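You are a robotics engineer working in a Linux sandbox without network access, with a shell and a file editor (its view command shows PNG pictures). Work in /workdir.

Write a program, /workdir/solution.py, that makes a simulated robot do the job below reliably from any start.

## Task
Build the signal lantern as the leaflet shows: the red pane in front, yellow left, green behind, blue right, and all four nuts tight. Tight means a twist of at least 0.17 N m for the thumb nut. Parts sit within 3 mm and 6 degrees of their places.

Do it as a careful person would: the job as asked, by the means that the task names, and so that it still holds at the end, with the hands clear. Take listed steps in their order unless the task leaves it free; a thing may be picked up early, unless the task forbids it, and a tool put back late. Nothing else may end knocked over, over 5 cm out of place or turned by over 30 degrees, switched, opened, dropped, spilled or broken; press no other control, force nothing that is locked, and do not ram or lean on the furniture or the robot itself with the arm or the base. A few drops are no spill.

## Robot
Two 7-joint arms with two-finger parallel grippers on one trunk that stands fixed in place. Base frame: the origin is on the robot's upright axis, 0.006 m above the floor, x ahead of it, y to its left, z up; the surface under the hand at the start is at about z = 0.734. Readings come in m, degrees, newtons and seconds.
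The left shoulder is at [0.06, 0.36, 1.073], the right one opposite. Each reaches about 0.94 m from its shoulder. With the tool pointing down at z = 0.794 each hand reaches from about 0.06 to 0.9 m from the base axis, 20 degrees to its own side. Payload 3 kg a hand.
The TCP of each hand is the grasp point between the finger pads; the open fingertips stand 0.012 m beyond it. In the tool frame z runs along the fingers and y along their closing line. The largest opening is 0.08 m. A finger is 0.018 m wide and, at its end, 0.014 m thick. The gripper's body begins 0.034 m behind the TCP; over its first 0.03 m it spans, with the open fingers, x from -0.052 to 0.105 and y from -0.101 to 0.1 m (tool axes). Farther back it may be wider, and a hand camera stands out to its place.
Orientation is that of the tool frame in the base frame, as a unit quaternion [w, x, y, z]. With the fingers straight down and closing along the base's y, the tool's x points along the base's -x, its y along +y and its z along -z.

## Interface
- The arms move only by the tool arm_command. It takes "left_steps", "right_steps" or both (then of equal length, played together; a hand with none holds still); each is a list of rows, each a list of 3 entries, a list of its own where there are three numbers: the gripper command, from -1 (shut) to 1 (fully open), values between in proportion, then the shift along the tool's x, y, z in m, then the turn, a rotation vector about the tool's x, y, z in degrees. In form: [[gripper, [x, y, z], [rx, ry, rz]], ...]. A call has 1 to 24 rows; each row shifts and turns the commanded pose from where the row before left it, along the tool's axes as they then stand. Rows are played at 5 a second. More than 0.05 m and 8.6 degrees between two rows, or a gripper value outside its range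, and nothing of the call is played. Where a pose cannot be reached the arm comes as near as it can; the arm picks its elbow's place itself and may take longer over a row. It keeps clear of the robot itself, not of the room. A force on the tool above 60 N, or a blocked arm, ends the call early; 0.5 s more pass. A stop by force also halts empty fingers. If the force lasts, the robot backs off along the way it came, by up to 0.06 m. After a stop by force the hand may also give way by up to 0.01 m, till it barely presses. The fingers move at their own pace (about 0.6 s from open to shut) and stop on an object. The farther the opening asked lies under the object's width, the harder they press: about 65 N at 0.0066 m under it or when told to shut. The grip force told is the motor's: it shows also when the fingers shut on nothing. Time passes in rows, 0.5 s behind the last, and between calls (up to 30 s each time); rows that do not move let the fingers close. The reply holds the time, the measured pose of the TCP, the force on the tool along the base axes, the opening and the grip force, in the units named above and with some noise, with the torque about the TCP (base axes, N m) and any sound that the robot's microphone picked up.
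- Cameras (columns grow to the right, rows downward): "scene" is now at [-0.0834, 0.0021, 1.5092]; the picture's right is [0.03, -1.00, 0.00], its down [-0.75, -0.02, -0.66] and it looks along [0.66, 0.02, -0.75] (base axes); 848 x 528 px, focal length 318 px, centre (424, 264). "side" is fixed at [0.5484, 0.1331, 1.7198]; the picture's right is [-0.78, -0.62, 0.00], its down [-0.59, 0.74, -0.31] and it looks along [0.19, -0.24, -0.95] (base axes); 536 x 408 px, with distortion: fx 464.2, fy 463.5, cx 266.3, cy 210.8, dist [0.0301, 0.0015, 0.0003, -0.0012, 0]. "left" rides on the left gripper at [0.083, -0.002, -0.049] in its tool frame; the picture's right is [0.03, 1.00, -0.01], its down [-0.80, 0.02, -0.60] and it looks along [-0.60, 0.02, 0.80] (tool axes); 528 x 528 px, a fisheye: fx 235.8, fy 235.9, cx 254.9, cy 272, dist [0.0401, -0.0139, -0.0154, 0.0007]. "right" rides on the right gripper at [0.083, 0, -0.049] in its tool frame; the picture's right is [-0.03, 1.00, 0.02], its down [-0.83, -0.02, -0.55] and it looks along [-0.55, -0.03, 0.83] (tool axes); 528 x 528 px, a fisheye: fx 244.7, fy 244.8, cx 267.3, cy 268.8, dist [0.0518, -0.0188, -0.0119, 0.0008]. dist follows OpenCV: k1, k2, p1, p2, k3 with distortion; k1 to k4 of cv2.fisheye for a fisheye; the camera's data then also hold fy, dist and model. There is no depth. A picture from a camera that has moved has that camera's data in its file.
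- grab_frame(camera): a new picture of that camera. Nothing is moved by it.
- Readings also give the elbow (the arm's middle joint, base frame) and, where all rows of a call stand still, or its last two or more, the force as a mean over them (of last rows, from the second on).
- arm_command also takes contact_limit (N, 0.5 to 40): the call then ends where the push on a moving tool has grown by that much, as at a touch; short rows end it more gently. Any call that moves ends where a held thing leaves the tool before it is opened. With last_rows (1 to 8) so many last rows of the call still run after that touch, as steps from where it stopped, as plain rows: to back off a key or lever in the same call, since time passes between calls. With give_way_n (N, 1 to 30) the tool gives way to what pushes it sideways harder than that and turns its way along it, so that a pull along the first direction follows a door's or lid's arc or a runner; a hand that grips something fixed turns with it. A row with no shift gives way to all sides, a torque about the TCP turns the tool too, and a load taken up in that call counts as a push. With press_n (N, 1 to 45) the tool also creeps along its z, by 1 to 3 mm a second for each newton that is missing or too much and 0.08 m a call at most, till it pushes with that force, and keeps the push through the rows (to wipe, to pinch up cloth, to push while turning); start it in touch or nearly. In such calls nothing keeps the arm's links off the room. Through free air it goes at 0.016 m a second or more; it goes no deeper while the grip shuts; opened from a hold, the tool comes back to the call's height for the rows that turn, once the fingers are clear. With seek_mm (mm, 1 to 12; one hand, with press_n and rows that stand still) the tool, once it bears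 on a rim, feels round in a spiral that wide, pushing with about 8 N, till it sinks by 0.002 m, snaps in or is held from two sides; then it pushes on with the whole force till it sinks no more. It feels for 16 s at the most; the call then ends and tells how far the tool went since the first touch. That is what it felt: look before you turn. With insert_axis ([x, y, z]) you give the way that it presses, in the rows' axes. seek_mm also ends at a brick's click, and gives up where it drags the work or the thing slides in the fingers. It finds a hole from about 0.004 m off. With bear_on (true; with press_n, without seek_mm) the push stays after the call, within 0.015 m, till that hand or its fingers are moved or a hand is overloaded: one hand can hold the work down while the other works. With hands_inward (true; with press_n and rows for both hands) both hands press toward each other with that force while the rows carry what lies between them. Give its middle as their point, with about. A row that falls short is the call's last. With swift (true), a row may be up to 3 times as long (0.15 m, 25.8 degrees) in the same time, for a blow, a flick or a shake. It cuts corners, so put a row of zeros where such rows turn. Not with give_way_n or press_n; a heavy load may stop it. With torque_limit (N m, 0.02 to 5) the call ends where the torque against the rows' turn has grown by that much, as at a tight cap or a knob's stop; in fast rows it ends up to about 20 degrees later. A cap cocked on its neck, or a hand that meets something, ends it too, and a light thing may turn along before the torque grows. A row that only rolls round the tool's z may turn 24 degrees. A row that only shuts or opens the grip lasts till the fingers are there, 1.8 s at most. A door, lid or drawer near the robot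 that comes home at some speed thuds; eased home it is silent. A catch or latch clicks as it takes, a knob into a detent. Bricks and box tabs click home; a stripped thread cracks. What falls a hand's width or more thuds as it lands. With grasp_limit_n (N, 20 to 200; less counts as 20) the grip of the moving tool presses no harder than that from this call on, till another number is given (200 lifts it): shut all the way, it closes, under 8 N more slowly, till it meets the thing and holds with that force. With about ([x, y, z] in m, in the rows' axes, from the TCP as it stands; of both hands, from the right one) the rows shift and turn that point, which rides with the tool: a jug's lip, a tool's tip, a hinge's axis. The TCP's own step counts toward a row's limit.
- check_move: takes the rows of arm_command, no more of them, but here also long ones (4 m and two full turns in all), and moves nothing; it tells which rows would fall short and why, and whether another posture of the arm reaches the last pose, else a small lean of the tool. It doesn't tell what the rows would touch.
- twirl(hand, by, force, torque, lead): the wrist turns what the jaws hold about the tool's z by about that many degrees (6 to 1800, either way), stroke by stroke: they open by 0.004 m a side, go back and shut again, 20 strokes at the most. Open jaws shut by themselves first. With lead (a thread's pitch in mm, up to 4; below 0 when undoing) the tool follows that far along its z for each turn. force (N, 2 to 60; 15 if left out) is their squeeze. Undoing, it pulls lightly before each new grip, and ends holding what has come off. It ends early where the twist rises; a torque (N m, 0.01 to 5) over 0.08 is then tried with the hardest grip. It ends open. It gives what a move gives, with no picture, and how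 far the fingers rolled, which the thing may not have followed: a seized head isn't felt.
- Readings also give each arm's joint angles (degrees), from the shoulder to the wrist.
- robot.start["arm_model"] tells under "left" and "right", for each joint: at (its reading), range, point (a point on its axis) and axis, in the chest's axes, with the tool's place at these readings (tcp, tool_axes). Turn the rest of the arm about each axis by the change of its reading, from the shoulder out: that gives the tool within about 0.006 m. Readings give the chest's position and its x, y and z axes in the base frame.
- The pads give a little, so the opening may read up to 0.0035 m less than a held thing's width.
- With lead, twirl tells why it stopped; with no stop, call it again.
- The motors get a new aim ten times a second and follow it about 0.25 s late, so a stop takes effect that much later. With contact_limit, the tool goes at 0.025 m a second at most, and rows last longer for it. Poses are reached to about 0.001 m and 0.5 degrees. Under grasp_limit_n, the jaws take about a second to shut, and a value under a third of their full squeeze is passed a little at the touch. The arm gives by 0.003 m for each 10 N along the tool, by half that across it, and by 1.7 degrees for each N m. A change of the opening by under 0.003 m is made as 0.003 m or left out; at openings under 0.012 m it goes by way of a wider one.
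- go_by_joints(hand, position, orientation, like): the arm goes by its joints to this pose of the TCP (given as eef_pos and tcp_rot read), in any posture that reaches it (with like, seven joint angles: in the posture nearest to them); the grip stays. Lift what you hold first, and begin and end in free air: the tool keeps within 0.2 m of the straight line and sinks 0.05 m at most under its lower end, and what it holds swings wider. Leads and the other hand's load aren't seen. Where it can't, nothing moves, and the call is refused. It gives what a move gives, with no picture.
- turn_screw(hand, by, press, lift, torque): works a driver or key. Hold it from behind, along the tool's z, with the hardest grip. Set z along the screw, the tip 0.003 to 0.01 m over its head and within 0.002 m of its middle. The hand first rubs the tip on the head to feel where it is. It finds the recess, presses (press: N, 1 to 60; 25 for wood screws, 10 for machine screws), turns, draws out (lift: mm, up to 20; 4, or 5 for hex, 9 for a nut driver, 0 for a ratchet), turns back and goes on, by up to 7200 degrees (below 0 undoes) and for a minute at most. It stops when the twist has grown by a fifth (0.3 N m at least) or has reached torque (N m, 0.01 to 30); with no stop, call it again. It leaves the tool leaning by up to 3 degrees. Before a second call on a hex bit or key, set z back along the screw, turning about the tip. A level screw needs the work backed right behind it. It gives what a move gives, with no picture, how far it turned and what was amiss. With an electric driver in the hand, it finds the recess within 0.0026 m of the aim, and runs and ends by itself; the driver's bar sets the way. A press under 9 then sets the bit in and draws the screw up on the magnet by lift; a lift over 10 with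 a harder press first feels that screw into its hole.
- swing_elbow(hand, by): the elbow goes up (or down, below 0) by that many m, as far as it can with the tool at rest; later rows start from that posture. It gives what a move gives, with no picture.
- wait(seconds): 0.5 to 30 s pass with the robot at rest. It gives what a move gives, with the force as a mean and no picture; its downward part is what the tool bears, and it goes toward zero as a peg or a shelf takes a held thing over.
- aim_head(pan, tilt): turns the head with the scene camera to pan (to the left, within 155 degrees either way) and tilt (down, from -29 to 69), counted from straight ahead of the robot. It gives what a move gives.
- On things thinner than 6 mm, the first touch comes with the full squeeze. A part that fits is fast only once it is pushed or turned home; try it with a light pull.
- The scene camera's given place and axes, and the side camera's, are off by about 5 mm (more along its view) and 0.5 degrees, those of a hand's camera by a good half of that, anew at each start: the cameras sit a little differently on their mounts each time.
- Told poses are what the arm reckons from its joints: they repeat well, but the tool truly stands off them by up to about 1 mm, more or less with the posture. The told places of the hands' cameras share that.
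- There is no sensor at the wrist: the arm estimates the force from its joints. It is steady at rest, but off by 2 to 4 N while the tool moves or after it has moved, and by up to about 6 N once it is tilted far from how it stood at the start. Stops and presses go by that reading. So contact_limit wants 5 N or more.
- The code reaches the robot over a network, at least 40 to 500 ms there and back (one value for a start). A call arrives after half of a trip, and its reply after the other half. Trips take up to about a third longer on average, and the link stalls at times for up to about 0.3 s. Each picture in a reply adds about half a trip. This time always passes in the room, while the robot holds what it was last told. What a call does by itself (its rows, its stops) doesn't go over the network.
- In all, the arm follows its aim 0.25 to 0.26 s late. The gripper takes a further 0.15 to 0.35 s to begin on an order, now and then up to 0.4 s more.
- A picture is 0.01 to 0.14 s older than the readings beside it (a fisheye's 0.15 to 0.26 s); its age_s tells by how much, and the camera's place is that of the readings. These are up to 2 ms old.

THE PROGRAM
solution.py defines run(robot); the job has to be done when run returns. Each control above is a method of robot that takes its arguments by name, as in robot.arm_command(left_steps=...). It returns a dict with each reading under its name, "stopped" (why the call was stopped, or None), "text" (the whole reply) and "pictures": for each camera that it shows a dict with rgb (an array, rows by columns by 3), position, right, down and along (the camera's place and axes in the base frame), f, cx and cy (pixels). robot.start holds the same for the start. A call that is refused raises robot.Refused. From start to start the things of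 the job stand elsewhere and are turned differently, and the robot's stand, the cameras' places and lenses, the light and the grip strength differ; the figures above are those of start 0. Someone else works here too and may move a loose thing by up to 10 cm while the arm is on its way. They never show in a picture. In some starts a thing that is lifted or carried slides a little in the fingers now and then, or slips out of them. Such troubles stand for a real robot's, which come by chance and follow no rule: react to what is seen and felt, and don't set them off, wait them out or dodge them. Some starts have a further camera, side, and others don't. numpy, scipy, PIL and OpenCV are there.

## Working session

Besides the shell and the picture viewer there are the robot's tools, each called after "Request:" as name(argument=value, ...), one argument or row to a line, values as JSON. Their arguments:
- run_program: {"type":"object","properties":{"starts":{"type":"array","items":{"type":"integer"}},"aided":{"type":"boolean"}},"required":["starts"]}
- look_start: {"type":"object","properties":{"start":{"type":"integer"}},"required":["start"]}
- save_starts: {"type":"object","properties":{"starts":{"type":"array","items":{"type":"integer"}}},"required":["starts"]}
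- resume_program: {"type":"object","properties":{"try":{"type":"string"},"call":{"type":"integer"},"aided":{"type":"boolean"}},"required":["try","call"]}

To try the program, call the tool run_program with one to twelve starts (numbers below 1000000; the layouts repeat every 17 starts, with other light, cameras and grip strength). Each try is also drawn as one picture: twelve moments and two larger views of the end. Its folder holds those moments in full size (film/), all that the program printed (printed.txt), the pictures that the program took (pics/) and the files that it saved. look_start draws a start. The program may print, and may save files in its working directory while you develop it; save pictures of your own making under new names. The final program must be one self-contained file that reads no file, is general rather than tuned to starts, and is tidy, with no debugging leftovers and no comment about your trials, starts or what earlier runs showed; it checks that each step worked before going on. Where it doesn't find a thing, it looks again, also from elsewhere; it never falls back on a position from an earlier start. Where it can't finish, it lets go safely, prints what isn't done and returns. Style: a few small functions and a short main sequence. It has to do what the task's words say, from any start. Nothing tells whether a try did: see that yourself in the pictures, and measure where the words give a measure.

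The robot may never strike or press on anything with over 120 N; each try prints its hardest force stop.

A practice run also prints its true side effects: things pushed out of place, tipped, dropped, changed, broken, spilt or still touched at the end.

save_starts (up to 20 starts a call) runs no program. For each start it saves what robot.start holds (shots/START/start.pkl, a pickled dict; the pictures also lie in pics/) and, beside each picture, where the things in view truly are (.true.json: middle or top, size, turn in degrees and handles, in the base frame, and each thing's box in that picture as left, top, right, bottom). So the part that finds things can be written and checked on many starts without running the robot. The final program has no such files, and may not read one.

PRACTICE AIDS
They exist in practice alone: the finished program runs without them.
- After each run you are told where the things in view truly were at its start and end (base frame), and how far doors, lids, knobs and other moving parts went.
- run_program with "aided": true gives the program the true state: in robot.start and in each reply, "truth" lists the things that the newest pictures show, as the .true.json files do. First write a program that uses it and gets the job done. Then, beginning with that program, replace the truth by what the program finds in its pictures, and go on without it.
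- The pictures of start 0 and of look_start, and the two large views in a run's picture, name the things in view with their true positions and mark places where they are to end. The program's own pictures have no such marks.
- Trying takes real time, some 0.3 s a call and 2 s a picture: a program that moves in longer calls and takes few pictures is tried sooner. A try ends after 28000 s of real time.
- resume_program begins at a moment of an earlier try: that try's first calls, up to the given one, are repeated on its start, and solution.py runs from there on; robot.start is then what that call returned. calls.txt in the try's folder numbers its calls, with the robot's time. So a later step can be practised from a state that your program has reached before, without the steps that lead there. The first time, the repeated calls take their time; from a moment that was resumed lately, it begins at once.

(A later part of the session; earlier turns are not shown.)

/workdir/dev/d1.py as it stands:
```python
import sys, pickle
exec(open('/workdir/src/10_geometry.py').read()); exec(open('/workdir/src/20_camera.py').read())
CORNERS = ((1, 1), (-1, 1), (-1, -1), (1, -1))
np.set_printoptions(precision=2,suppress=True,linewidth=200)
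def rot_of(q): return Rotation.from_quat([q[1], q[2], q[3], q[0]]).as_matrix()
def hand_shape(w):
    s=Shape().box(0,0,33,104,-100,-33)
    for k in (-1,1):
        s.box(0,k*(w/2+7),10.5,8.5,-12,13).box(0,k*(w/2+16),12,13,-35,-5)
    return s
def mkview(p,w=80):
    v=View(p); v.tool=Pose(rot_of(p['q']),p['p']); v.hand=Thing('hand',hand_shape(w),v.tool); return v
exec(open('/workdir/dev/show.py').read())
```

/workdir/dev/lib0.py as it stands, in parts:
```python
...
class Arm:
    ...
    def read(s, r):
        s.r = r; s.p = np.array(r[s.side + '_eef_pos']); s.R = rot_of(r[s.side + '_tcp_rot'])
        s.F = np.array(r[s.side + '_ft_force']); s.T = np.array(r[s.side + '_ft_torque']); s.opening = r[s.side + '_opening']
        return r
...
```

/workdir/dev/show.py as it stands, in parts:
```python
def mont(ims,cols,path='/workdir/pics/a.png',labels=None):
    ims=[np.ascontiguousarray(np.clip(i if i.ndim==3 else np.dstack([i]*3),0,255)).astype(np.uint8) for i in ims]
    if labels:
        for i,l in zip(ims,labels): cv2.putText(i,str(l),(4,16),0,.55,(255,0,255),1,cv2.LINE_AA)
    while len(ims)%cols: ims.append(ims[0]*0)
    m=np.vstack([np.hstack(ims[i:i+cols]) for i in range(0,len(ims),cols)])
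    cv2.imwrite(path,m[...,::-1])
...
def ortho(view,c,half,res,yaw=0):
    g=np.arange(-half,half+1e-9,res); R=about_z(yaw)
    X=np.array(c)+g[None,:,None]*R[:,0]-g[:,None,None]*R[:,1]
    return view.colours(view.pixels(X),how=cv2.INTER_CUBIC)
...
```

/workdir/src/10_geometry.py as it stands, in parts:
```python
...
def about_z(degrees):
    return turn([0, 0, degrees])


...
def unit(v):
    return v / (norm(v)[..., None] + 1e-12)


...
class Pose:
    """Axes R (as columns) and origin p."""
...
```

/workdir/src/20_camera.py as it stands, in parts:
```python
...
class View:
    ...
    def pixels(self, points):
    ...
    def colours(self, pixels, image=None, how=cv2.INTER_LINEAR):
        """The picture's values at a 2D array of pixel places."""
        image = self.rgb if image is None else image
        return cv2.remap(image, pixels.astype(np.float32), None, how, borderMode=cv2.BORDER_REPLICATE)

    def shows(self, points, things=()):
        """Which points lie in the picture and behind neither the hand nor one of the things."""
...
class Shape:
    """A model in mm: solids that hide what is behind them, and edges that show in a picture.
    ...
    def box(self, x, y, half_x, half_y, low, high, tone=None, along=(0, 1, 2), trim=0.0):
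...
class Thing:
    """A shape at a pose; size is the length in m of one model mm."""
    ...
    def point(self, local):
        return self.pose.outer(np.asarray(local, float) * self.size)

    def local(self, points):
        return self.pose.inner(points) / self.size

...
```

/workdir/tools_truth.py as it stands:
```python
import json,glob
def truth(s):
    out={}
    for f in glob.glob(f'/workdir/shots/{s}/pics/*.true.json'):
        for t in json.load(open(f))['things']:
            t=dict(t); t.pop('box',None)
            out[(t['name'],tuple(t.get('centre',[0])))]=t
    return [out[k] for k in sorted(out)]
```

Request:
run_program(
  starts=[102,104,105,106,107,108,110,113,114,115,116,117],
  aided=true,
)

```text
start 102: the program ran to its end; ended at 14 s after 11 calls; force stops 0; side effects: none; picture: runs/007_start102/film.png
truly, at the start (base frame, m): lantern base middle [0.715, -0.035, 0.796], turned 87.0 degrees; lantern candle middle [0.651, 0.078, 0.76], turned 143.0 degrees; corner post middle [0.747, 0.229, 0.789], turned 95.0 degrees; corner post middle [0.752, 0.178, 0.789], turned 95.0 degrees; corner post middle [0.756, 0.127, 0.789], turned 95.0 degrees; corner post middle [0.761, 0.076, 0.789], turned -80.0 degrees; blue pane middle [0.833, -0.189, 0.788], turned 76.0 degrees; red pane middle [0.753, -0.28, 0.788], turned -104.0 degrees; green pane middle [0.779, -0.175, 0.788], turned 76.0 degrees; yellow pane middle [0.807, -0.294, 0.788], turned -104.0 degrees; lantern roof middle [0.457, -0.063, 0.769], turned -107.0 degrees; thumb nut middle [0.567, 0.112, 0.741], turned -94.0 degrees; thumb nut middle [0.633, 0.151, 0.741], turned -92.0 degrees; thumb nut middle [0.445, 0.053, 0.741], turned -103.0 degrees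; thumb nut middle [0.689, 0.191, 0.741], turned -71.0 degrees; pane rack middle [0.793, -0.234, 0.746], turned -104.0 degrees
truly, at the end (base frame, m): lantern base middle [0.715, -0.035, 0.796], turned 87.0 degrees; lantern candle middle [0.651, 0.078, 0.76], turned 143.0 degrees; corner post middle [0.747, 0.229, 0.789], turned 95.0 degrees; corner post middle [0.752, 0.178, 0.789], turned 95.0 degrees; corner post middle [0.756, 0.127, 0.789], turned 95.0 degrees; corner post middle [0.761, 0.076, 0.789], turned -80.0 degrees; blue pane middle [0.833, -0.189, 0.788], turned 76.0 degrees; red pane middle [0.753, -0.28, 0.788], turned -104.0 degrees; green pane middle [0.779, -0.175, 0.788], turned 76.0 degrees; yellow pane middle [0.807, -0.294, 0.788], turned -104.0 degrees; lantern roof middle [0.457, -0.063, 0.769], turned -107.0 degrees; thumb nut middle [0.567, 0.112, 0.741], turned -94.0 degrees; thumb nut middle [0.633, 0.151, 0.741], turned -92.0 degrees; thumb nut middle [0.445, 0.053, 0.741], turned -103.0 degrees; thumb nut middle [0.689, 0.191, 0.741], turned -71.0 degrees

start 104: the program ran to its end; ended at 14 s after 11 calls; force stops 0; side effects: none; picture: runs/007_start104/film.png
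truly, at the start (base frame, m): lantern base middle [0.508, 0.037, 0.807], turned -150.0 degrees; lantern candle middle [0.679, 0.367, 0.77], turned 84.0 degrees; corner post middle [0.792, 0.26, 0.799], turned 109.0 degrees; corner post middle [0.808, 0.212, 0.799], turned 109.0 degrees; corner post middle [0.824, 0.164, 0.799], turned 109.0 degrees; corner post middle [0.841, 0.116, 0.799], turned 16.0 degrees; blue pane middle [0.816, -0.015, 0.798], turned 91.0 degrees; red pane middle [0.762, -0.124, 0.798], turned 91.0 degrees; green pane middle [0.818, -0.123, 0.798], turned -89.0 degrees; yellow pane middle [0.761, -0.016, 0.798], turned -89.0 degrees; lantern roof middle [0.582, -0.166, 0.78], turned 131.0 degrees; thumb nut middle [0.671, 0.234, 0.752], turned -93.0 degrees; thumb nut middle [0.552, 0.274, 0.752], turned -85.0 degrees; thumb nut middle [0.576, 0.189, 0.752], turned -97.0 degrees; thumb nut middle [0.568, 0.332, 0.752], turned -65.0 degrees; pane rack middle [0.789, -0.069, 0.757], turned -89.0 degrees
truly, at the end (base frame, m): lantern base middle [0.508, 0.037, 0.807], turned -150.0 degrees; lantern candle middle [0.679, 0.367, 0.77], turned 84.0 degrees; corner post middle [0.792, 0.26, 0.799], turned 109.0 degrees; corner post middle [0.808, 0.212, 0.799], turned 109.0 degrees; corner post middle [0.824, 0.164, 0.799], turned 109.0 degrees; corner post middle [0.841, 0.116, 0.799], turned 16.0 degrees; blue pane middle [0.816, -0.015, 0.798], turned 91.0 degrees; red pane middle [0.762, -0.124, 0.798], turned 91.0 degrees; green pane middle [0.818, -0.123, 0.798], turned -89.0 degrees; yellow pane middle [0.761, -0.016, 0.798], turned -89.0 degrees; lantern roof middle [0.582, -0.166, 0.78], turned 131.0 degrees; thumb nut middle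 [0.671, 0.234, 0.752], turned -93.0 degrees; thumb nut middle [0.552, 0.274, 0.752], turned -85.0 degrees; thumb nut middle [0.576, 0.189, 0.752], turned -97.0 degrees; thumb nut middle [0.568, 0.332, 0.752], turned -65.0 degrees

start 105: the program ran to its end; ended at 15 s after 11 calls; force stops 0; side effects: none; picture: runs/007_start105/film.png
truly, at the start (base frame, m): lantern base middle [0.679, -0.026, 0.797], turned 114.0 degrees; lantern candle middle [0.523, -0.076, 0.759], turned 95.0 degrees; corner post middle [0.761, 0.244, 0.789], turned 10.0 degrees; corner post middle [0.772, 0.192, 0.789], turned 102.0 degrees; corner post middle [0.783, 0.141, 0.789], turned 102.0 degrees; corner post middle [0.793, 0.089, 0.789], turned 102.0 degrees; blue pane middle [0.78, -0.338, 0.788], turned 84.0 degrees; red pane middle [0.848, -0.232, 0.788], turned -96.0 degrees; green pane middle [0.791, -0.226, 0.788], turned 84.0 degrees; yellow pane middle [0.837, -0.343, 0.788], turned -96.0 degrees; lantern roof middle [0.584, -0.306, 0.769], turned -67.0 degrees; thumb nut middle [0.641, 0.123, 0.74], turned -58.0 degrees; thumb nut middle [0.696, 0.234, 0.74], turned -151.0 degrees; thumb nut middle [0.478, 0.132, 0.74], turned 47.0 degrees; thumb nut middle [0.563, 0.215, 0.74], turned 122.0 degrees; post rack middle [0.777, 0.167, 0.744], turned -78.0 degrees
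truly, at the end (base frame, m): lantern base middle [0.679, -0.026, 0.797], turned 114.0 degrees; lantern candle middle [0.523, -0.076, 0.759], turned 95.0 degrees; corner post middle [0.761, 0.244, 0.789], turned 10.0 degrees; corner post middle [0.772, 0.192, 0.789], turned 102.0 degrees; corner post middle [0.783, 0.141, 0.789], turned 102.0 degrees; corner post middle [0.793, 0.089, 0.789], turned 102.0 degrees; blue pane middle [0.78, -0.338, 0.788], turned 84.0 degrees; red pane middle [0.848, -0.232, 0.788], turned -96.0 degrees; green pane middle [0.791, -0.226, 0.788], turned 84.0 degrees; yellow pane middle [0.837, -0.343, 0.788], turned -96.0 degrees; lantern roof middle [0.584, -0.306, 0.769], turned -67.0 degrees; thumb nut middle [0.641, 0.123, 0.74], turned -58.0 degrees; thumb nut middle [0.696, 0.234, 0.74], turned -151.0 degrees; thumb nut middle [0.478, 0.132, 0.74], turned 47.0 degrees; thumb nut middle [0.563, 0.215, 0.74], turned 122.0 degrees

start 106: the program ran to its end; ended at 12 s after 11 calls; force stops 0; side effects: none; picture: runs/007_start106/film.png
truly, at the start (base frame, m): lantern base middle [0.719, 0.0, 0.811], turned 94.0 degrees; lantern candle middle [0.591, 0.09, 0.773], turned 145.0 degrees; corner post middle [0.723, 0.277, 0.803], turned 104.0 degrees; corner post middle [0.735, 0.226, 0.803], turned 104.0 degrees; corner post middle [0.748, 0.175, 0.803], turned -76.0 degrees; corner post middle [0.76, 0.124, 0.803], turned 104.0 degrees; blue pane middle [0.695, -0.182, 0.802], turned 117.0 degrees; red pane middle [0.694, -0.307, 0.802], turned -63.0 degrees; green pane middle [0.745, -0.281, 0.802], turned 117.0 degrees; yellow pane middle [0.644, -0.208, 0.802], turned -63.0 degrees; lantern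 roof middle [0.434, -0.113, 0.783], turned -88.0 degrees; thumb nut middle [0.591, 0.156, 0.754], turned -82.0 degrees; thumb nut middle [0.63, 0.229, 0.754], turned -61.0 degrees; thumb nut middle [0.489, 0.151, 0.754], turned -86.0 degrees; thumb nut middle [0.522, 0.217, 0.754], turned -87.0 degrees; pane rack middle [0.695, -0.244, 0.76], turned -63.0 degrees
truly, at the end (base frame, m): lantern base middle [0.719, 0.0, 0.811], turned 94.0 degrees; lantern candle middle [0.591, 0.09, 0.773], turned 145.0 degrees; corner post middle [0.723, 0.277, 0.803], turned 104.0 degrees; corner post middle [0.735, 0.226, 0.803], turned 104.0 degrees; corner post middle [0.748, 0.175, 0.803], turned -76.0 degrees; corner post middle [0.76, 0.124, 0.803], turned 104.0 degrees; blue pane middle [0.695, -0.182, 0.802], turned 117.0 degrees; red pane middle [0.694, -0.307, 0.802], turned -63.0 degrees; green pane middle [0.745, -0.281, 0.802], turned 117.0 degrees; yellow pane middle [0.644, -0.208, 0.802], turned -63.0 degrees; lantern roof middle [0.434, -0.113, 0.783], turned -88.0 degrees; thumb nut middle [0.591, 0.156, 0.754], turned -82.0 degrees; thumb nut middle [0.63, 0.229, 0.754], turned -61.0 degrees; thumb nut middle [0.489, 0.151, 0.754], turned -86.0 degrees; thumb nut middle [0.522, 0.217, 0.754], turned -87.0 degrees

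start 107: the program ran to its end; ended at 16 s after 11 calls; force stops 0; side effects: none; picture: runs/007_start107/film.png
truly, at the start (base frame, m): lantern base middle [0.521, -0.169, 0.802], turned -41.0 degrees; lantern candle middle [0.565, -0.037, 0.765], turned -1.0 degrees; corner post middle [0.792, 0.117, 0.795], turned 168.0 degrees; corner post middle [0.778, 0.066, 0.795], turned 74.0 degrees; corner post middle [0.764, 0.016, 0.795], turned 74.0 degrees; corner post middle [0.75, -0.035, 0.795], turned -19.0 degrees; blue pane middle [0.609, -0.367, 0.794], turned -111.0 degrees; red pane middle [0.569, -0.47, 0.794], turned 69.0 degrees; green pane middle [0.663, -0.387, 0.794], turned -111.0 degrees; yellow pane middle [0.623, -0.491, 0.794], turned 69.0 degrees; lantern roof middle [0.749, -0.247, 0.775], turned -90.0 degrees; thumb nut middle [0.675, -0.058, 0.746], turned -120.0 degrees; thumb nut middle [0.618, 0.015, 0.746], turned -117.0 degrees; thumb nut middle [0.493, -0.048, 0.746], turned 61.0 degrees; thumb nut middle [0.652, 0.075, 0.746], turned -105.0 degrees; pane rack middle [0.616, -0.429, 0.751], turned -111.0 degrees
truly, at the end (base frame, m): lantern base middle [0.521, -0.169, 0.802], turned -41.0 degrees; lantern candle middle [0.565, -0.037, 0.765], turned -1.0 degrees; corner post middle [0.792, 0.117, 0.795], turned 168.0 degrees; corner post middle [0.778, 0.066, 0.795], turned 74.0 degrees; corner post middle [0.764, 0.016, 0.795], turned 74.0 degrees; corner post middle [0.75, -0.035, 0.795], turned -19.0 degrees; blue pane middle [0.609, -0.367, 0.794], turned -111.0 degrees; red pane middle [0.569, -0.47, 0.794], turned 69.0 degrees; green pane middle [0.663, -0.387, 0.794], turned -111.0 degrees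; yellow pane middle [0.623, -0.491, 0.794], turned 69.0 degrees; lantern roof middle [0.749, -0.247, 0.775], turned -90.0 degrees; thumb nut middle [0.675, -0.058, 0.746], turned -120.0 degrees; thumb nut middle [0.618, 0.015, 0.746], turned -117.0 degrees; thumb nut middle [0.493, -0.048, 0.746], turned 61.0 degrees; thumb nut middle [0.652, 0.075, 0.746], turned -105.0 degrees; pane rack middle [0.616, -0.429, 0.751], turned -111.0 degrees

start 108: the program ran to its end; ended at 14 s after 11 calls; force stops 0; side effects: none; picture: runs/007_start108/film.png
truly, at the start (base frame, m): lantern base middle [0.79, -0.002, 0.801], turned -97.0 degrees; lantern candle middle [0.623, 0.352, 0.761], turned -42.0 degrees; corner post middle [0.75, 0.304, 0.793], turned -61.0 degrees; corner post middle [0.779, 0.255, 0.793], turned 123.0 degrees; corner post middle [0.808, 0.207, 0.793], turned 121.0 degrees; corner post middle [0.837, 0.158, 0.793], turned 121.0 degrees; blue pane middle [0.821, -0.3, 0.792], turned -67.0 degrees; red pane middle [0.831, -0.166, 0.792], turned 113.0 degrees; green pane middle [0.877, -0.276, 0.792], turned 112.0 degrees; yellow pane middle [0.775, -0.19, 0.792], turned 114.0 degrees; lantern roof middle [0.552, -0.03, 0.771], turned 113.0 degrees; thumb nut middle [0.657, 0.121, 0.74], turned -56.0 degrees; thumb nut middle [0.652, 0.261, 0.74], turned -95.0 degrees; thumb nut middle [0.511, 0.102, 0.74], turned 71.0 degrees; thumb nut middle [0.533, 0.149, 0.74], turned -122.0 degrees; post rack middle [0.793, 0.231, 0.745], turned -59.0 degrees
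truly, at the end (base frame, m): lantern base middle [0.79, -0.002, 0.801], turned -97.0 degrees; lantern candle middle [0.623, 0.352, 0.761], turned -42.0 degrees; corner post middle [0.75, 0.304, 0.793], turned -61.0 degrees; corner post middle [0.779, 0.255, 0.793], turned 123.0 degrees; corner post middle [0.808, 0.207, 0.793], turned 121.0 degrees; corner post middle [0.837, 0.158, 0.793], turned 121.0 degrees; blue pane middle [0.821, -0.3, 0.792], turned -67.0 degrees; red pane middle [0.831, -0.166, 0.792], turned 113.0 degrees; green pane middle [0.877, -0.276, 0.792], turned 112.0 degrees; yellow pane middle [0.775, -0.19, 0.792], turned 114.0 degrees; lantern roof middle [0.552, -0.03, 0.771], turned 113.0 degrees; thumb nut middle [0.657, 0.121, 0.74], turned -56.0 degrees; thumb nut middle [0.652, 0.261, 0.74], turned -95.0 degrees; thumb nut middle [0.511, 0.102, 0.74], turned 71.0 degrees; thumb nut middle [0.533, 0.149, 0.74], turned -122.0 degrees

start 110: the program ran to its end; ended at 17 s after 11 calls; force stops 0; side effects: none; picture: runs/007_start110/film.png
truly, at the start (base frame, m): lantern base middle [0.677, -0.011, 0.811], turned -68.0 degrees; lantern candle middle [0.411, 0.052, 0.773], turned -48.0 degrees; corner post middle [0.783, 0.296, 0.803], turned 173.0 degrees; corner post middle [0.778, 0.242, 0.803], turned 90.0 degrees; corner post middle [0.773, 0.189, 0.803], turned -98.0 degrees; corner post middle [0.768, 0.135, 0.803], turned 85.0 degrees; blue pane middle [0.763, -0.315, 0.802], turned 55.0 degrees; red pane middle [0.715, -0.281, 0.802], turned -125.0 degrees; green pane middle [0.829, -0.222, 0.802], turned 55.0 degrees; yellow pane middle [0.781, -0.188, 0.802], turned -125.0 degrees; lantern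 roof middle [0.454, -0.221, 0.782], turned -139.0 degrees; thumb nut middle [0.663, 0.164, 0.753], turned 114.0 degrees; thumb nut middle [0.502, 0.085, 0.753], turned -41.0 degrees; thumb nut middle [0.466, 0.203, 0.753], turned -103.0 degrees; thumb nut middle [0.552, 0.155, 0.753], turned -103.0 degrees; post rack middle [0.775, 0.215, 0.757], turned -95.0 degrees
truly, at the end (base frame, m): lantern base middle [0.677, -0.011, 0.811], turned -68.0 degrees; lantern candle middle [0.411, 0.052, 0.773], turned -48.0 degrees; corner post middle [0.783, 0.296, 0.803], turned 173.0 degrees; corner post middle [0.778, 0.242, 0.803], turned 90.0 degrees; corner post middle [0.773, 0.189, 0.803], turned -98.0 degrees; corner post middle [0.768, 0.135, 0.803], turned 85.0 degrees; blue pane middle [0.763, -0.315, 0.802], turned 55.0 degrees; red pane middle [0.715, -0.281, 0.802], turned -125.0 degrees; green pane middle [0.829, -0.222, 0.802], turned 55.0 degrees; yellow pane middle [0.781, -0.188, 0.802], turned -125.0 degrees; lantern roof middle [0.454, -0.221, 0.782], turned -139.0 degrees; thumb nut middle [0.663, 0.164, 0.753], turned 114.0 degrees; thumb nut middle [0.502, 0.085, 0.753], turned -41.0 degrees; thumb nut middle [0.466, 0.203, 0.753], turned -103.0 degrees; thumb nut middle [0.552, 0.155, 0.753], turned -103.0 degrees

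start 113: the program ran to its end; ended at 17 s after 11 calls; force stops 0; side effects: none; picture: runs/007_start113/film.png
truly, at the start (base frame, m): lantern base middle [0.746, 0.03, 0.799], turned 104.0 degrees; lantern candle middle [0.537, 0.383, 0.762], turned 123.0 degrees; corner post middle [0.76, 0.387, 0.792], turned 87.0 degrees; corner post middle [0.758, 0.334, 0.792], turned 87.0 degrees; corner post middle [0.755, 0.281, 0.792], turned 83.0 degrees; corner post middle [0.753, 0.228, 0.792], turned 174.0 degrees; blue pane middle [0.741, -0.242, 0.791], turned 110.0 degrees; red pane middle [0.703, -0.137, 0.791], turned 110.0 degrees; green pane middle [0.649, -0.157, 0.791], turned 110.0 degrees; yellow pane middle [0.687, -0.262, 0.791], turned -71.0 degrees; lantern roof middle [0.487, -0.132, 0.771], turned -65.0 degrees; thumb nut middle [0.586, 0.123, 0.742], turned -56.0 degrees; thumb nut middle [0.479, 0.197, 0.742], turned -52.0 degrees; thumb nut middle [0.634, 0.274, 0.742], turned 77.0 degrees; thumb nut middle [0.596, 0.33, 0.742], turned -69.0 degrees; pane rack middle [0.695, -0.2, 0.748], turned -70.0 degrees
truly, at the end (base frame, m): lantern base middle [0.746, 0.03, 0.799], turned 104.0 degrees; lantern candle middle [0.537, 0.383, 0.762], turned 123.0 degrees; corner post middle [0.76, 0.387, 0.792], turned 87.0 degrees; corner post middle [0.758, 0.334, 0.792], turned 87.0 degrees; corner post middle [0.755, 0.281, 0.792], turned 83.0 degrees; corner post middle [0.753, 0.228, 0.792], turned 174.0 degrees; blue pane middle [0.741, -0.242, 0.791], turned 110.0 degrees; red pane middle [0.703, -0.137, 0.791], turned 110.0 degrees; green pane middle [0.649, -0.157, 0.791], turned 110.0 degrees; yellow pane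 middle [0.687, -0.262, 0.791], turned -71.0 degrees; lantern roof middle [0.487, -0.132, 0.771], turned -65.0 degrees; thumb nut middle [0.586, 0.123, 0.742], turned -56.0 degrees; thumb nut middle [0.479, 0.197, 0.742], turned -52.0 degrees; thumb nut middle [0.634, 0.274, 0.742], turned 77.0 degrees; thumb nut middle [0.596, 0.33, 0.742], turned -69.0 degrees

start 114: the program ran to its end; ended at 12 s after 11 calls; force stops 0; side effects: none; picture: runs/007_start114/film.png
truly, at the start (base frame, m): lantern base middle [0.699, -0.087, 0.796], turned -92.0 degrees; lantern candle middle [0.878, -0.076, 0.76], turned -19.0 degrees; corner post middle [0.836, 0.235, 0.789], turned 101.0 degrees; corner post middle [0.843, 0.185, 0.789], turned 99.0 degrees; corner post middle [0.851, 0.134, 0.789], turned 99.0 degrees; corner post middle [0.859, 0.083, 0.789], turned 99.0 degrees; blue pane middle [0.787, -0.369, 0.788], turned 87.0 degrees; red pane middle [0.793, -0.261, 0.788], turned -93.0 degrees; green pane middle [0.849, -0.264, 0.788], turned -93.0 degrees; yellow pane middle [0.843, -0.372, 0.788], turned 87.0 degrees; lantern roof middle [0.522, -0.123, 0.769], turned 131.0 degrees; thumb nut middle [0.683, 0.067, 0.741], turned -110.0 degrees; thumb nut middle [0.743, 0.073, 0.741], turned -60.0 degrees; thumb nut middle [0.767, 0.191, 0.741], turned -100.0 degrees; thumb nut middle [0.727, 0.134, 0.741], turned -48.0 degrees; post rack middle [0.847, 0.159, 0.745], turned -81.0 degrees
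truly, at the end (base frame, m): lantern base middle [0.699, -0.087, 0.796], turned -92.0 degrees; lantern candle middle [0.878, -0.076, 0.76], turned -19.0 degrees; corner post middle [0.836, 0.235, 0.789], turned 101.0 degrees; corner post middle [0.843, 0.185, 0.789], turned 99.0 degrees; corner post middle [0.851, 0.134, 0.789], turned 99.0 degrees; corner post middle [0.859, 0.083, 0.789], turned 99.0 degrees; blue pane middle [0.787, -0.369, 0.788], turned 87.0 degrees; red pane middle [0.793, -0.261, 0.788], turned -93.0 degrees; green pane middle [0.849, -0.264, 0.788], turned -93.0 degrees; yellow pane middle [0.843, -0.372, 0.788], turned 87.0 degrees; lantern roof middle [0.522, -0.123, 0.769], turned 131.0 degrees; thumb nut middle [0.683, 0.067, 0.741], turned -110.0 degrees; thumb nut middle [0.743, 0.073, 0.741], turned -60.0 degrees; thumb nut middle [0.767, 0.191, 0.741], turned -100.0 degrees; thumb nut middle [0.727, 0.134, 0.741], turned -48.0 degrees

start 115: the program ran to its end; ended at 17 s after 11 calls; force stops 0; side effects: none; picture: runs/007_start115/film.png
truly, at the start (base frame, m): lantern base middle [0.773, -0.118, 0.806], turned -86.0 degrees; lantern candle middle [0.848, 0.082, 0.766], turned -170.0 degrees; corner post middle [0.732, 0.213, 0.798], turned -179.0 degrees; corner post middle [0.731, 0.157, 0.798], turned 89.0 degrees; corner post middle [0.73, 0.1, 0.798], turned 89.0 degrees; corner post middle [0.729, 0.044, 0.798], turned -85.0 degrees; blue pane middle [0.738, -0.441, 0.797], turned 80.0 degrees; red pane middle [0.697, -0.313, 0.797], turned 80.0 degrees; green pane middle [0.758, -0.324, 0.797], turned 80.0 degrees; yellow pane middle [0.677, -0.431, 0.797], turned 80.0 degrees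; lantern roof middle [0.467, -0.167, 0.776], turned -165.0 degrees; thumb nut middle [0.582, 0.05, 0.745], turned -89.0 degrees; thumb nut middle [0.488, 0.017, 0.745], turned -113.0 degrees; thumb nut middle [0.483, 0.109, 0.745], turned -75.0 degrees; thumb nut middle [0.58, 0.199, 0.745], turned -130.0 degrees; pane rack middle [0.718, -0.377, 0.751], turned -100.0 degrees
truly, at the end (base frame, m): lantern base middle [0.773, -0.118, 0.806], turned -86.0 degrees; lantern candle middle [0.848, 0.082, 0.766], turned -170.0 degrees; corner post middle [0.732, 0.213, 0.798], turned -179.0 degrees; corner post middle [0.731, 0.157, 0.798], turned 89.0 degrees; corner post middle [0.73, 0.1, 0.798], turned 89.0 degrees; corner post middle [0.729, 0.044, 0.798], turned -85.0 degrees; blue pane middle [0.738, -0.441, 0.797], turned 80.0 degrees; red pane middle [0.697, -0.313, 0.797], turned 80.0 degrees; green pane middle [0.758, -0.324, 0.797], turned 80.0 degrees; yellow pane middle [0.677, -0.431, 0.797], turned 80.0 degrees; lantern roof middle [0.467, -0.167, 0.776], turned -165.0 degrees; thumb nut middle [0.582, 0.05, 0.745], turned -89.0 degrees; thumb nut middle [0.488, 0.017, 0.745], turned -113.0 degrees; thumb nut middle [0.483, 0.109, 0.745], turned -75.0 degrees; thumb nut middle [0.58, 0.199, 0.745], turned -130.0 degrees

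start 116: the program ran to its end; ended at 12 s after 11 calls; force stops 0; side effects: none; picture: runs/007_start116/film.png
truly, at the start (base frame, m): lantern base middle [0.763, 0.022, 0.815], turned 4.0 degrees; lantern candle middle [0.648, 0.364, 0.776], turned 43.0 degrees; corner post middle [0.789, 0.371, 0.807], turned 83.0 degrees; corner post middle [0.787, 0.317, 0.807], turned -99.0 degrees; corner post middle [0.784, 0.262, 0.807], turned 87.0 degrees; corner post middle [0.782, 0.207, 0.807], turned 87.0 degrees; blue pane middle [0.807, -0.24, 0.806], turned -72.0 degrees; red pane middle [0.864, -0.222, 0.806], turned 108.0 degrees; green pane middle [0.828, -0.112, 0.806], turned 108.0 degrees; yellow pane middle [0.771, -0.131, 0.806], turned -72.0 degrees; lantern roof middle [0.58, 0.084, 0.786], turned -68.0 degrees; thumb nut middle [0.56, 0.209, 0.756], turned -88.0 degrees; thumb nut middle [0.642, 0.262, 0.756], turned -67.0 degrees; thumb nut middle [0.503, 0.276, 0.756], turned -88.0 degrees; thumb nut middle [0.553, 0.293, 0.756], turned -62.0 degrees; post rack middle [0.786, 0.289, 0.76], turned -93.0 degrees
truly, at the end (base frame, m): lantern base middle [0.763, 0.022, 0.815], turned 4.0 degrees; lantern candle middle [0.648, 0.364, 0.776], turned 43.0 degrees; corner post middle [0.789, 0.371, 0.807], turned 83.0 degrees; corner post middle [0.787, 0.317, 0.807], turned -99.0 degrees; corner post middle [0.784, 0.262, 0.807], turned 87.0 degrees; corner post middle [0.782, 0.207, 0.807], turned 87.0 degrees; blue pane middle [0.807, -0.24, 0.806], turned -72.0 degrees; red pane middle [0.864, -0.222, 0.806], turned 108.0 degrees; green pane middle [0.828, -0.112, 0.806], turned 108.0 degrees; yellow pane middle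 [0.771, -0.131, 0.806], turned -72.0 degrees; lantern roof middle [0.58, 0.084, 0.786], turned -68.0 degrees; thumb nut middle [0.56, 0.209, 0.756], turned -88.0 degrees; thumb nut middle [0.642, 0.262, 0.756], turned -67.0 degrees; thumb nut middle [0.503, 0.276, 0.756], turned -88.0 degrees; thumb nut middle [0.553, 0.293, 0.756], turned -62.0 degrees

start 117: the program ran to its end; ended at 12 s after 11 calls; force stops 0; side effects: none; picture: runs/007_start117/film.png
truly, at the start (base frame, m): lantern base middle [0.552, 0.003, 0.804], turned -92.0 degrees; lantern candle middle [0.825, 0.005, 0.767], turned -2.0 degrees; corner post middle [0.716, 0.254, 0.796], turned -87.0 degrees; corner post middle [0.718, 0.202, 0.796], turned -95.0 degrees; corner post middle [0.72, 0.15, 0.796], turned 92.0 degrees; corner post middle [0.722, 0.098, 0.796], turned 92.0 degrees; blue pane middle [0.791, -0.181, 0.795], turned 124.0 degrees; red pane middle [0.744, -0.213, 0.795], turned -56.0 degrees; green pane middle [0.729, -0.091, 0.795], turned -56.0 degrees; yellow pane middle [0.682, -0.123, 0.795], turned 124.0 degrees; lantern roof middle [0.479, -0.191, 0.776], turned 124.0 degrees; thumb nut middle [0.658, 0.151, 0.748], turned -79.0 degrees; thumb nut middle [0.636, 0.232, 0.748], turned -60.0 degrees; thumb nut middle [0.546, 0.181, 0.748], turned -78.0 degrees; thumb nut middle [0.546, 0.137, 0.748], turned 45.0 degrees; post rack middle [0.719, 0.176, 0.752], turned -88.0 degrees
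truly, at the end (base frame, m): lantern base middle [0.552, 0.003, 0.804], turned -92.0 degrees; lantern candle middle [0.825, 0.005, 0.767], turned -2.0 degrees; corner post middle [0.716, 0.254, 0.796], turned -87.0 degrees; corner post middle [0.718, 0.202, 0.796], turned -95.0 degrees; corner post middle [0.72, 0.15, 0.796], turned 92.0 degrees; corner post middle [0.722, 0.098, 0.796], turned 92.0 degrees; blue pane middle [0.791, -0.181, 0.795], turned 124.0 degrees; red pane middle [0.744, -0.213, 0.795], turned -56.0 degrees; green pane middle [0.729, -0.091, 0.795], turned -56.0 degrees; yellow pane middle [0.682, -0.123, 0.795], turned 124.0 degrees; lantern roof middle [0.479, -0.191, 0.776], turned 124.0 degrees; thumb nut middle [0.658, 0.151, 0.748], turned -79.0 degrees; thumb nut middle [0.636, 0.232, 0.748], turned -60.0 degrees; thumb nut middle [0.546, 0.181, 0.748], turned -78.0 degrees; thumb nut middle [0.546, 0.137, 0.748], turned 45.0 degrees
```

```bash
cd /workdir; cat > dev/t6.py <<'E'
exec(open('/workdir/dev/d1.py').read())
import glob
ims=[];lab=[]
for s in (104,108,114,116,115,107):
    P=pickle.load(open(f'runs/007_start{s}/pics.pkl','rb')); z=P['left0']['truth'][0]['foot_top_z'][0]
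    V={k:mkview(p) for k,p in P.items() if k!='scene'}
    a=ortho(V['left0'],(.68,0,z),.527,.002,-90); b=ortho(V['right0'],(.68,0,z),.527,.002,-90); a[:,300:]=b[:,300:]
    a[3::50,::4]=255; a[::4,14::50]=255
    ims.append(a); lab.append(s)
for s,k in ((108,'right0'),(114,'left0'),(116,'right1')):
    ims.append(pickle.load(open(f'runs/007_start{s}/pics.pkl','rb'))[k]['rgb']); lab.append(k)
mont(ims,3,labels=lab)
E
python3 dev/t6.py
```

```text
(no output)
```

View /workdir/pics/a.png

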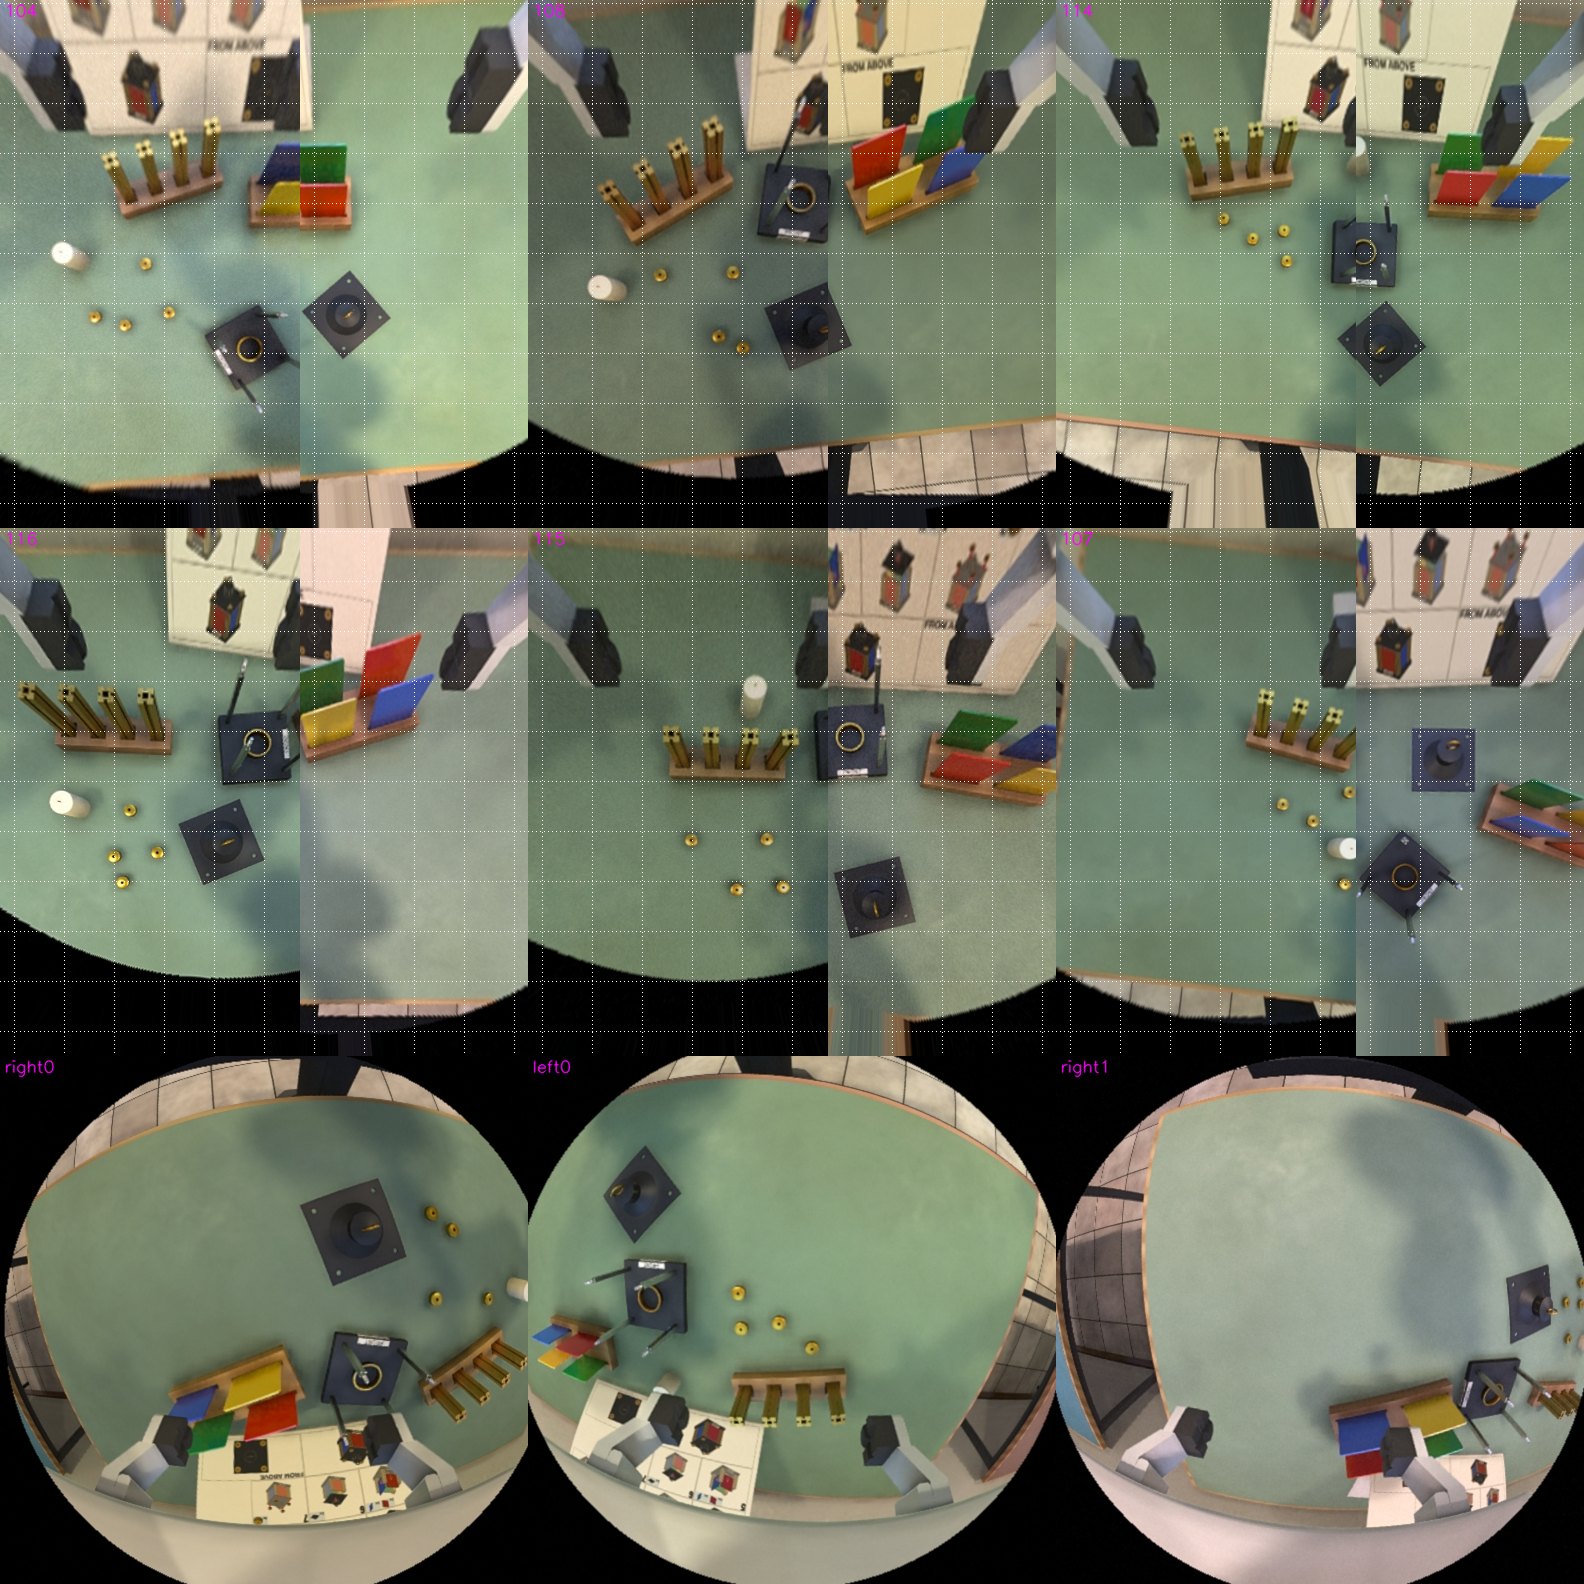

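```bash
cd /workdir; cat > dev/t7.py <<'E'
exec(open('/workdir/dev/d1.py').read())
import glob
from tools_truth import truth
C={}
for f in sorted(glob.glob('runs/007_start*/pics.pkl')):
    s=int(f.split('start')[1].split('/')[0]); P=pickle.load(open(f,'rb')); T=truth(s%17)
    b=[t for t in T if 'base' in t['name']][0]; z=b['foot_top_z'][0]; size=b['size'][0]/127
    things=[]
    for t in T:
        n=t['name']; h=np.array(t['size'])/size
        if 'base' in n: h[2]=13
        if 'roof' in n: h[2]=2
        things.append(Thing(n,Shape().box(0,0,h[0]/2,h[1]/2,0,h[2]),Pose(about_z(t['yaw']),[*t['centre'][:2],t['foot_top_z'][0]]),size))
    for k,p in P.items():
        if k=='scene': continue
        v=mkview(p); g=np.stack(np.meshgrid(np.arange(.36,.85,.01),np.arange(-.45,.4,.01),[z]),-1).reshape(-1,3); g=g[v.shows(g,things)]
        L=np.log(cv2.GaussianBlur(v.rgb,(0,0),.8)+10); tb=v.colours(v.pixels(g)[None],L)[0]; L=L-np.median(tb,0)
        C.setdefault('table',[]).append(tb-np.median(tb,0))
        for t in things:
            n=t.name; lo,hi=t.shape.boxes[0]
            if 'pane' in n and 'rack' not in n: q=[(x,0,zz) for x in (-28,0,28) for zz in (45,85)]
            elif 'corner' in n: q=[(0,0,40),(0,0,60),(0,0,80)]
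            elif 'nut' in n: q=[(6*i,6*j,13) for i,j in ((1,0),(0,1),(-1,0),(0,-1))]
            elif 'candle' in n: q=[(8*i,8*j,50) for i,j in CORNERS]+[(0,0,15)]
            elif 'rack' in n: q=[(0,0,hi[2]),(99,0,15),(-99,0,15)]
            else: q=[(42*i,42*j,hi[2]) for i,j in ((1,0),(0,1),(-1,0),(0,-1))]
            q=t.point(q); q=q[v.shows(q,[o for o in things if o is not t])]
            if 'pane' in n and abs(unit(t.local(v.pose.p))[1])<.2: continue
            if len(q): C.setdefault(n,[]).append(v.colours(v.pixels(q)[None],L)[0])
for n,c in C.items():
    c=np.vstack(c); f=np.column_stack([c[:,1],c[:,0]-c[:,1],c[:,2]-c[:,1]])
    print('%-15s'%n,*np.percentile(f,[1,10,50,90,99],axis=0).T)
E
PYTHONPATH=. python3 dev/t7.py
```

```text
Traceback (most recent call last):
  File "/workdir/dev/t7.py", line 1, in <module>
    exec(open('/workdir/dev/d1.py').read())
    ~~~~^^^^^^^^^^^^^^^^^^^^^^^^^^^^^^^^^^^
  File "<string>", line 2, in <module>
  File "<string>", line 4, in <module>
ModuleNotFoundError: No module named 'cv2'
```

```bash
cd /workdir; echo $PYTHONPATH; sed -i '1a sys.path.insert(0,"/workdir")' dev/d1.py; python3 dev/t7.py
```

```text
table           [-0.7  -0.24  0.    0.11  0.17] [-0.11 -0.04 -0.    0.04  0.4 ] [-0.21 -0.05 -0.    0.06  0.14]
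blue pane       [-1.44 -1.17 -0.77 -0.51 -0.25] [-0.77 -0.29 -0.06  0.17  0.38] [0.2  0.49 0.64 0.81 0.98]
corner post     [-1.08 -0.89 -0.67 -0.49 -0.31] [0.21 0.25 0.36 0.49 0.6 ] [-1.22 -0.98 -0.72 -0.52 -0.39]
green pane      [-0.84 -0.7  -0.44 -0.22 -0.1 ] [-1.08 -0.72 -0.48 -0.17  0.09] [-1.36 -0.98 -0.64 -0.38 -0.14]
lantern base    [-1.25 -1.02 -0.85 -0.64  0.01] [0.04 0.05 0.1  0.17 0.3 ] [-0.15  0.16  0.28  0.35  0.39]
lantern candle  [-0.33 -0.05  0.34  0.5   0.64] [0.04 0.12 0.17 0.23 0.27] [-0.09 -0.01  0.1   0.2   0.25]
lantern roof    [-1.42 -1.2  -0.92 -0.68 -0.56] [0.01 0.06 0.13 0.19 0.28] [-0.12  0.13  0.25  0.33  0.42]
post rack       [-0.84 -0.69 -0.5  -0.25 -0.1 ] [0.25 0.32 0.37 0.46 0.52] [-0.32 -0.27 -0.09  0.02  0.1 ]
red pane        [-1.55 -1.37 -1.07 -0.68 -0.32] [0.44 0.75 1.24 1.43 1.55] [-1.43 -1.09 -0.12  0.17  0.48]
thumb nut       [-0.65 -0.39 -0.1   0.19  0.43] [0.05 0.15 0.3  0.42 0.52] [-1.14 -0.86 -0.55 -0.19 -0.05]
yellow pane     [-0.74 -0.44 -0.15  0.06  0.21] [0.14 0.26 0.37 0.54 0.65] [-2.45 -2.01 -1.18 -0.7  -0.13]
pane rack       [-0.47 -0.36 -0.25 -0.14 -0.04] [0.28 0.31 0.4  0.49 0.51] [-0.15 -0.13 -0.08 -0.04 -0.03]
```

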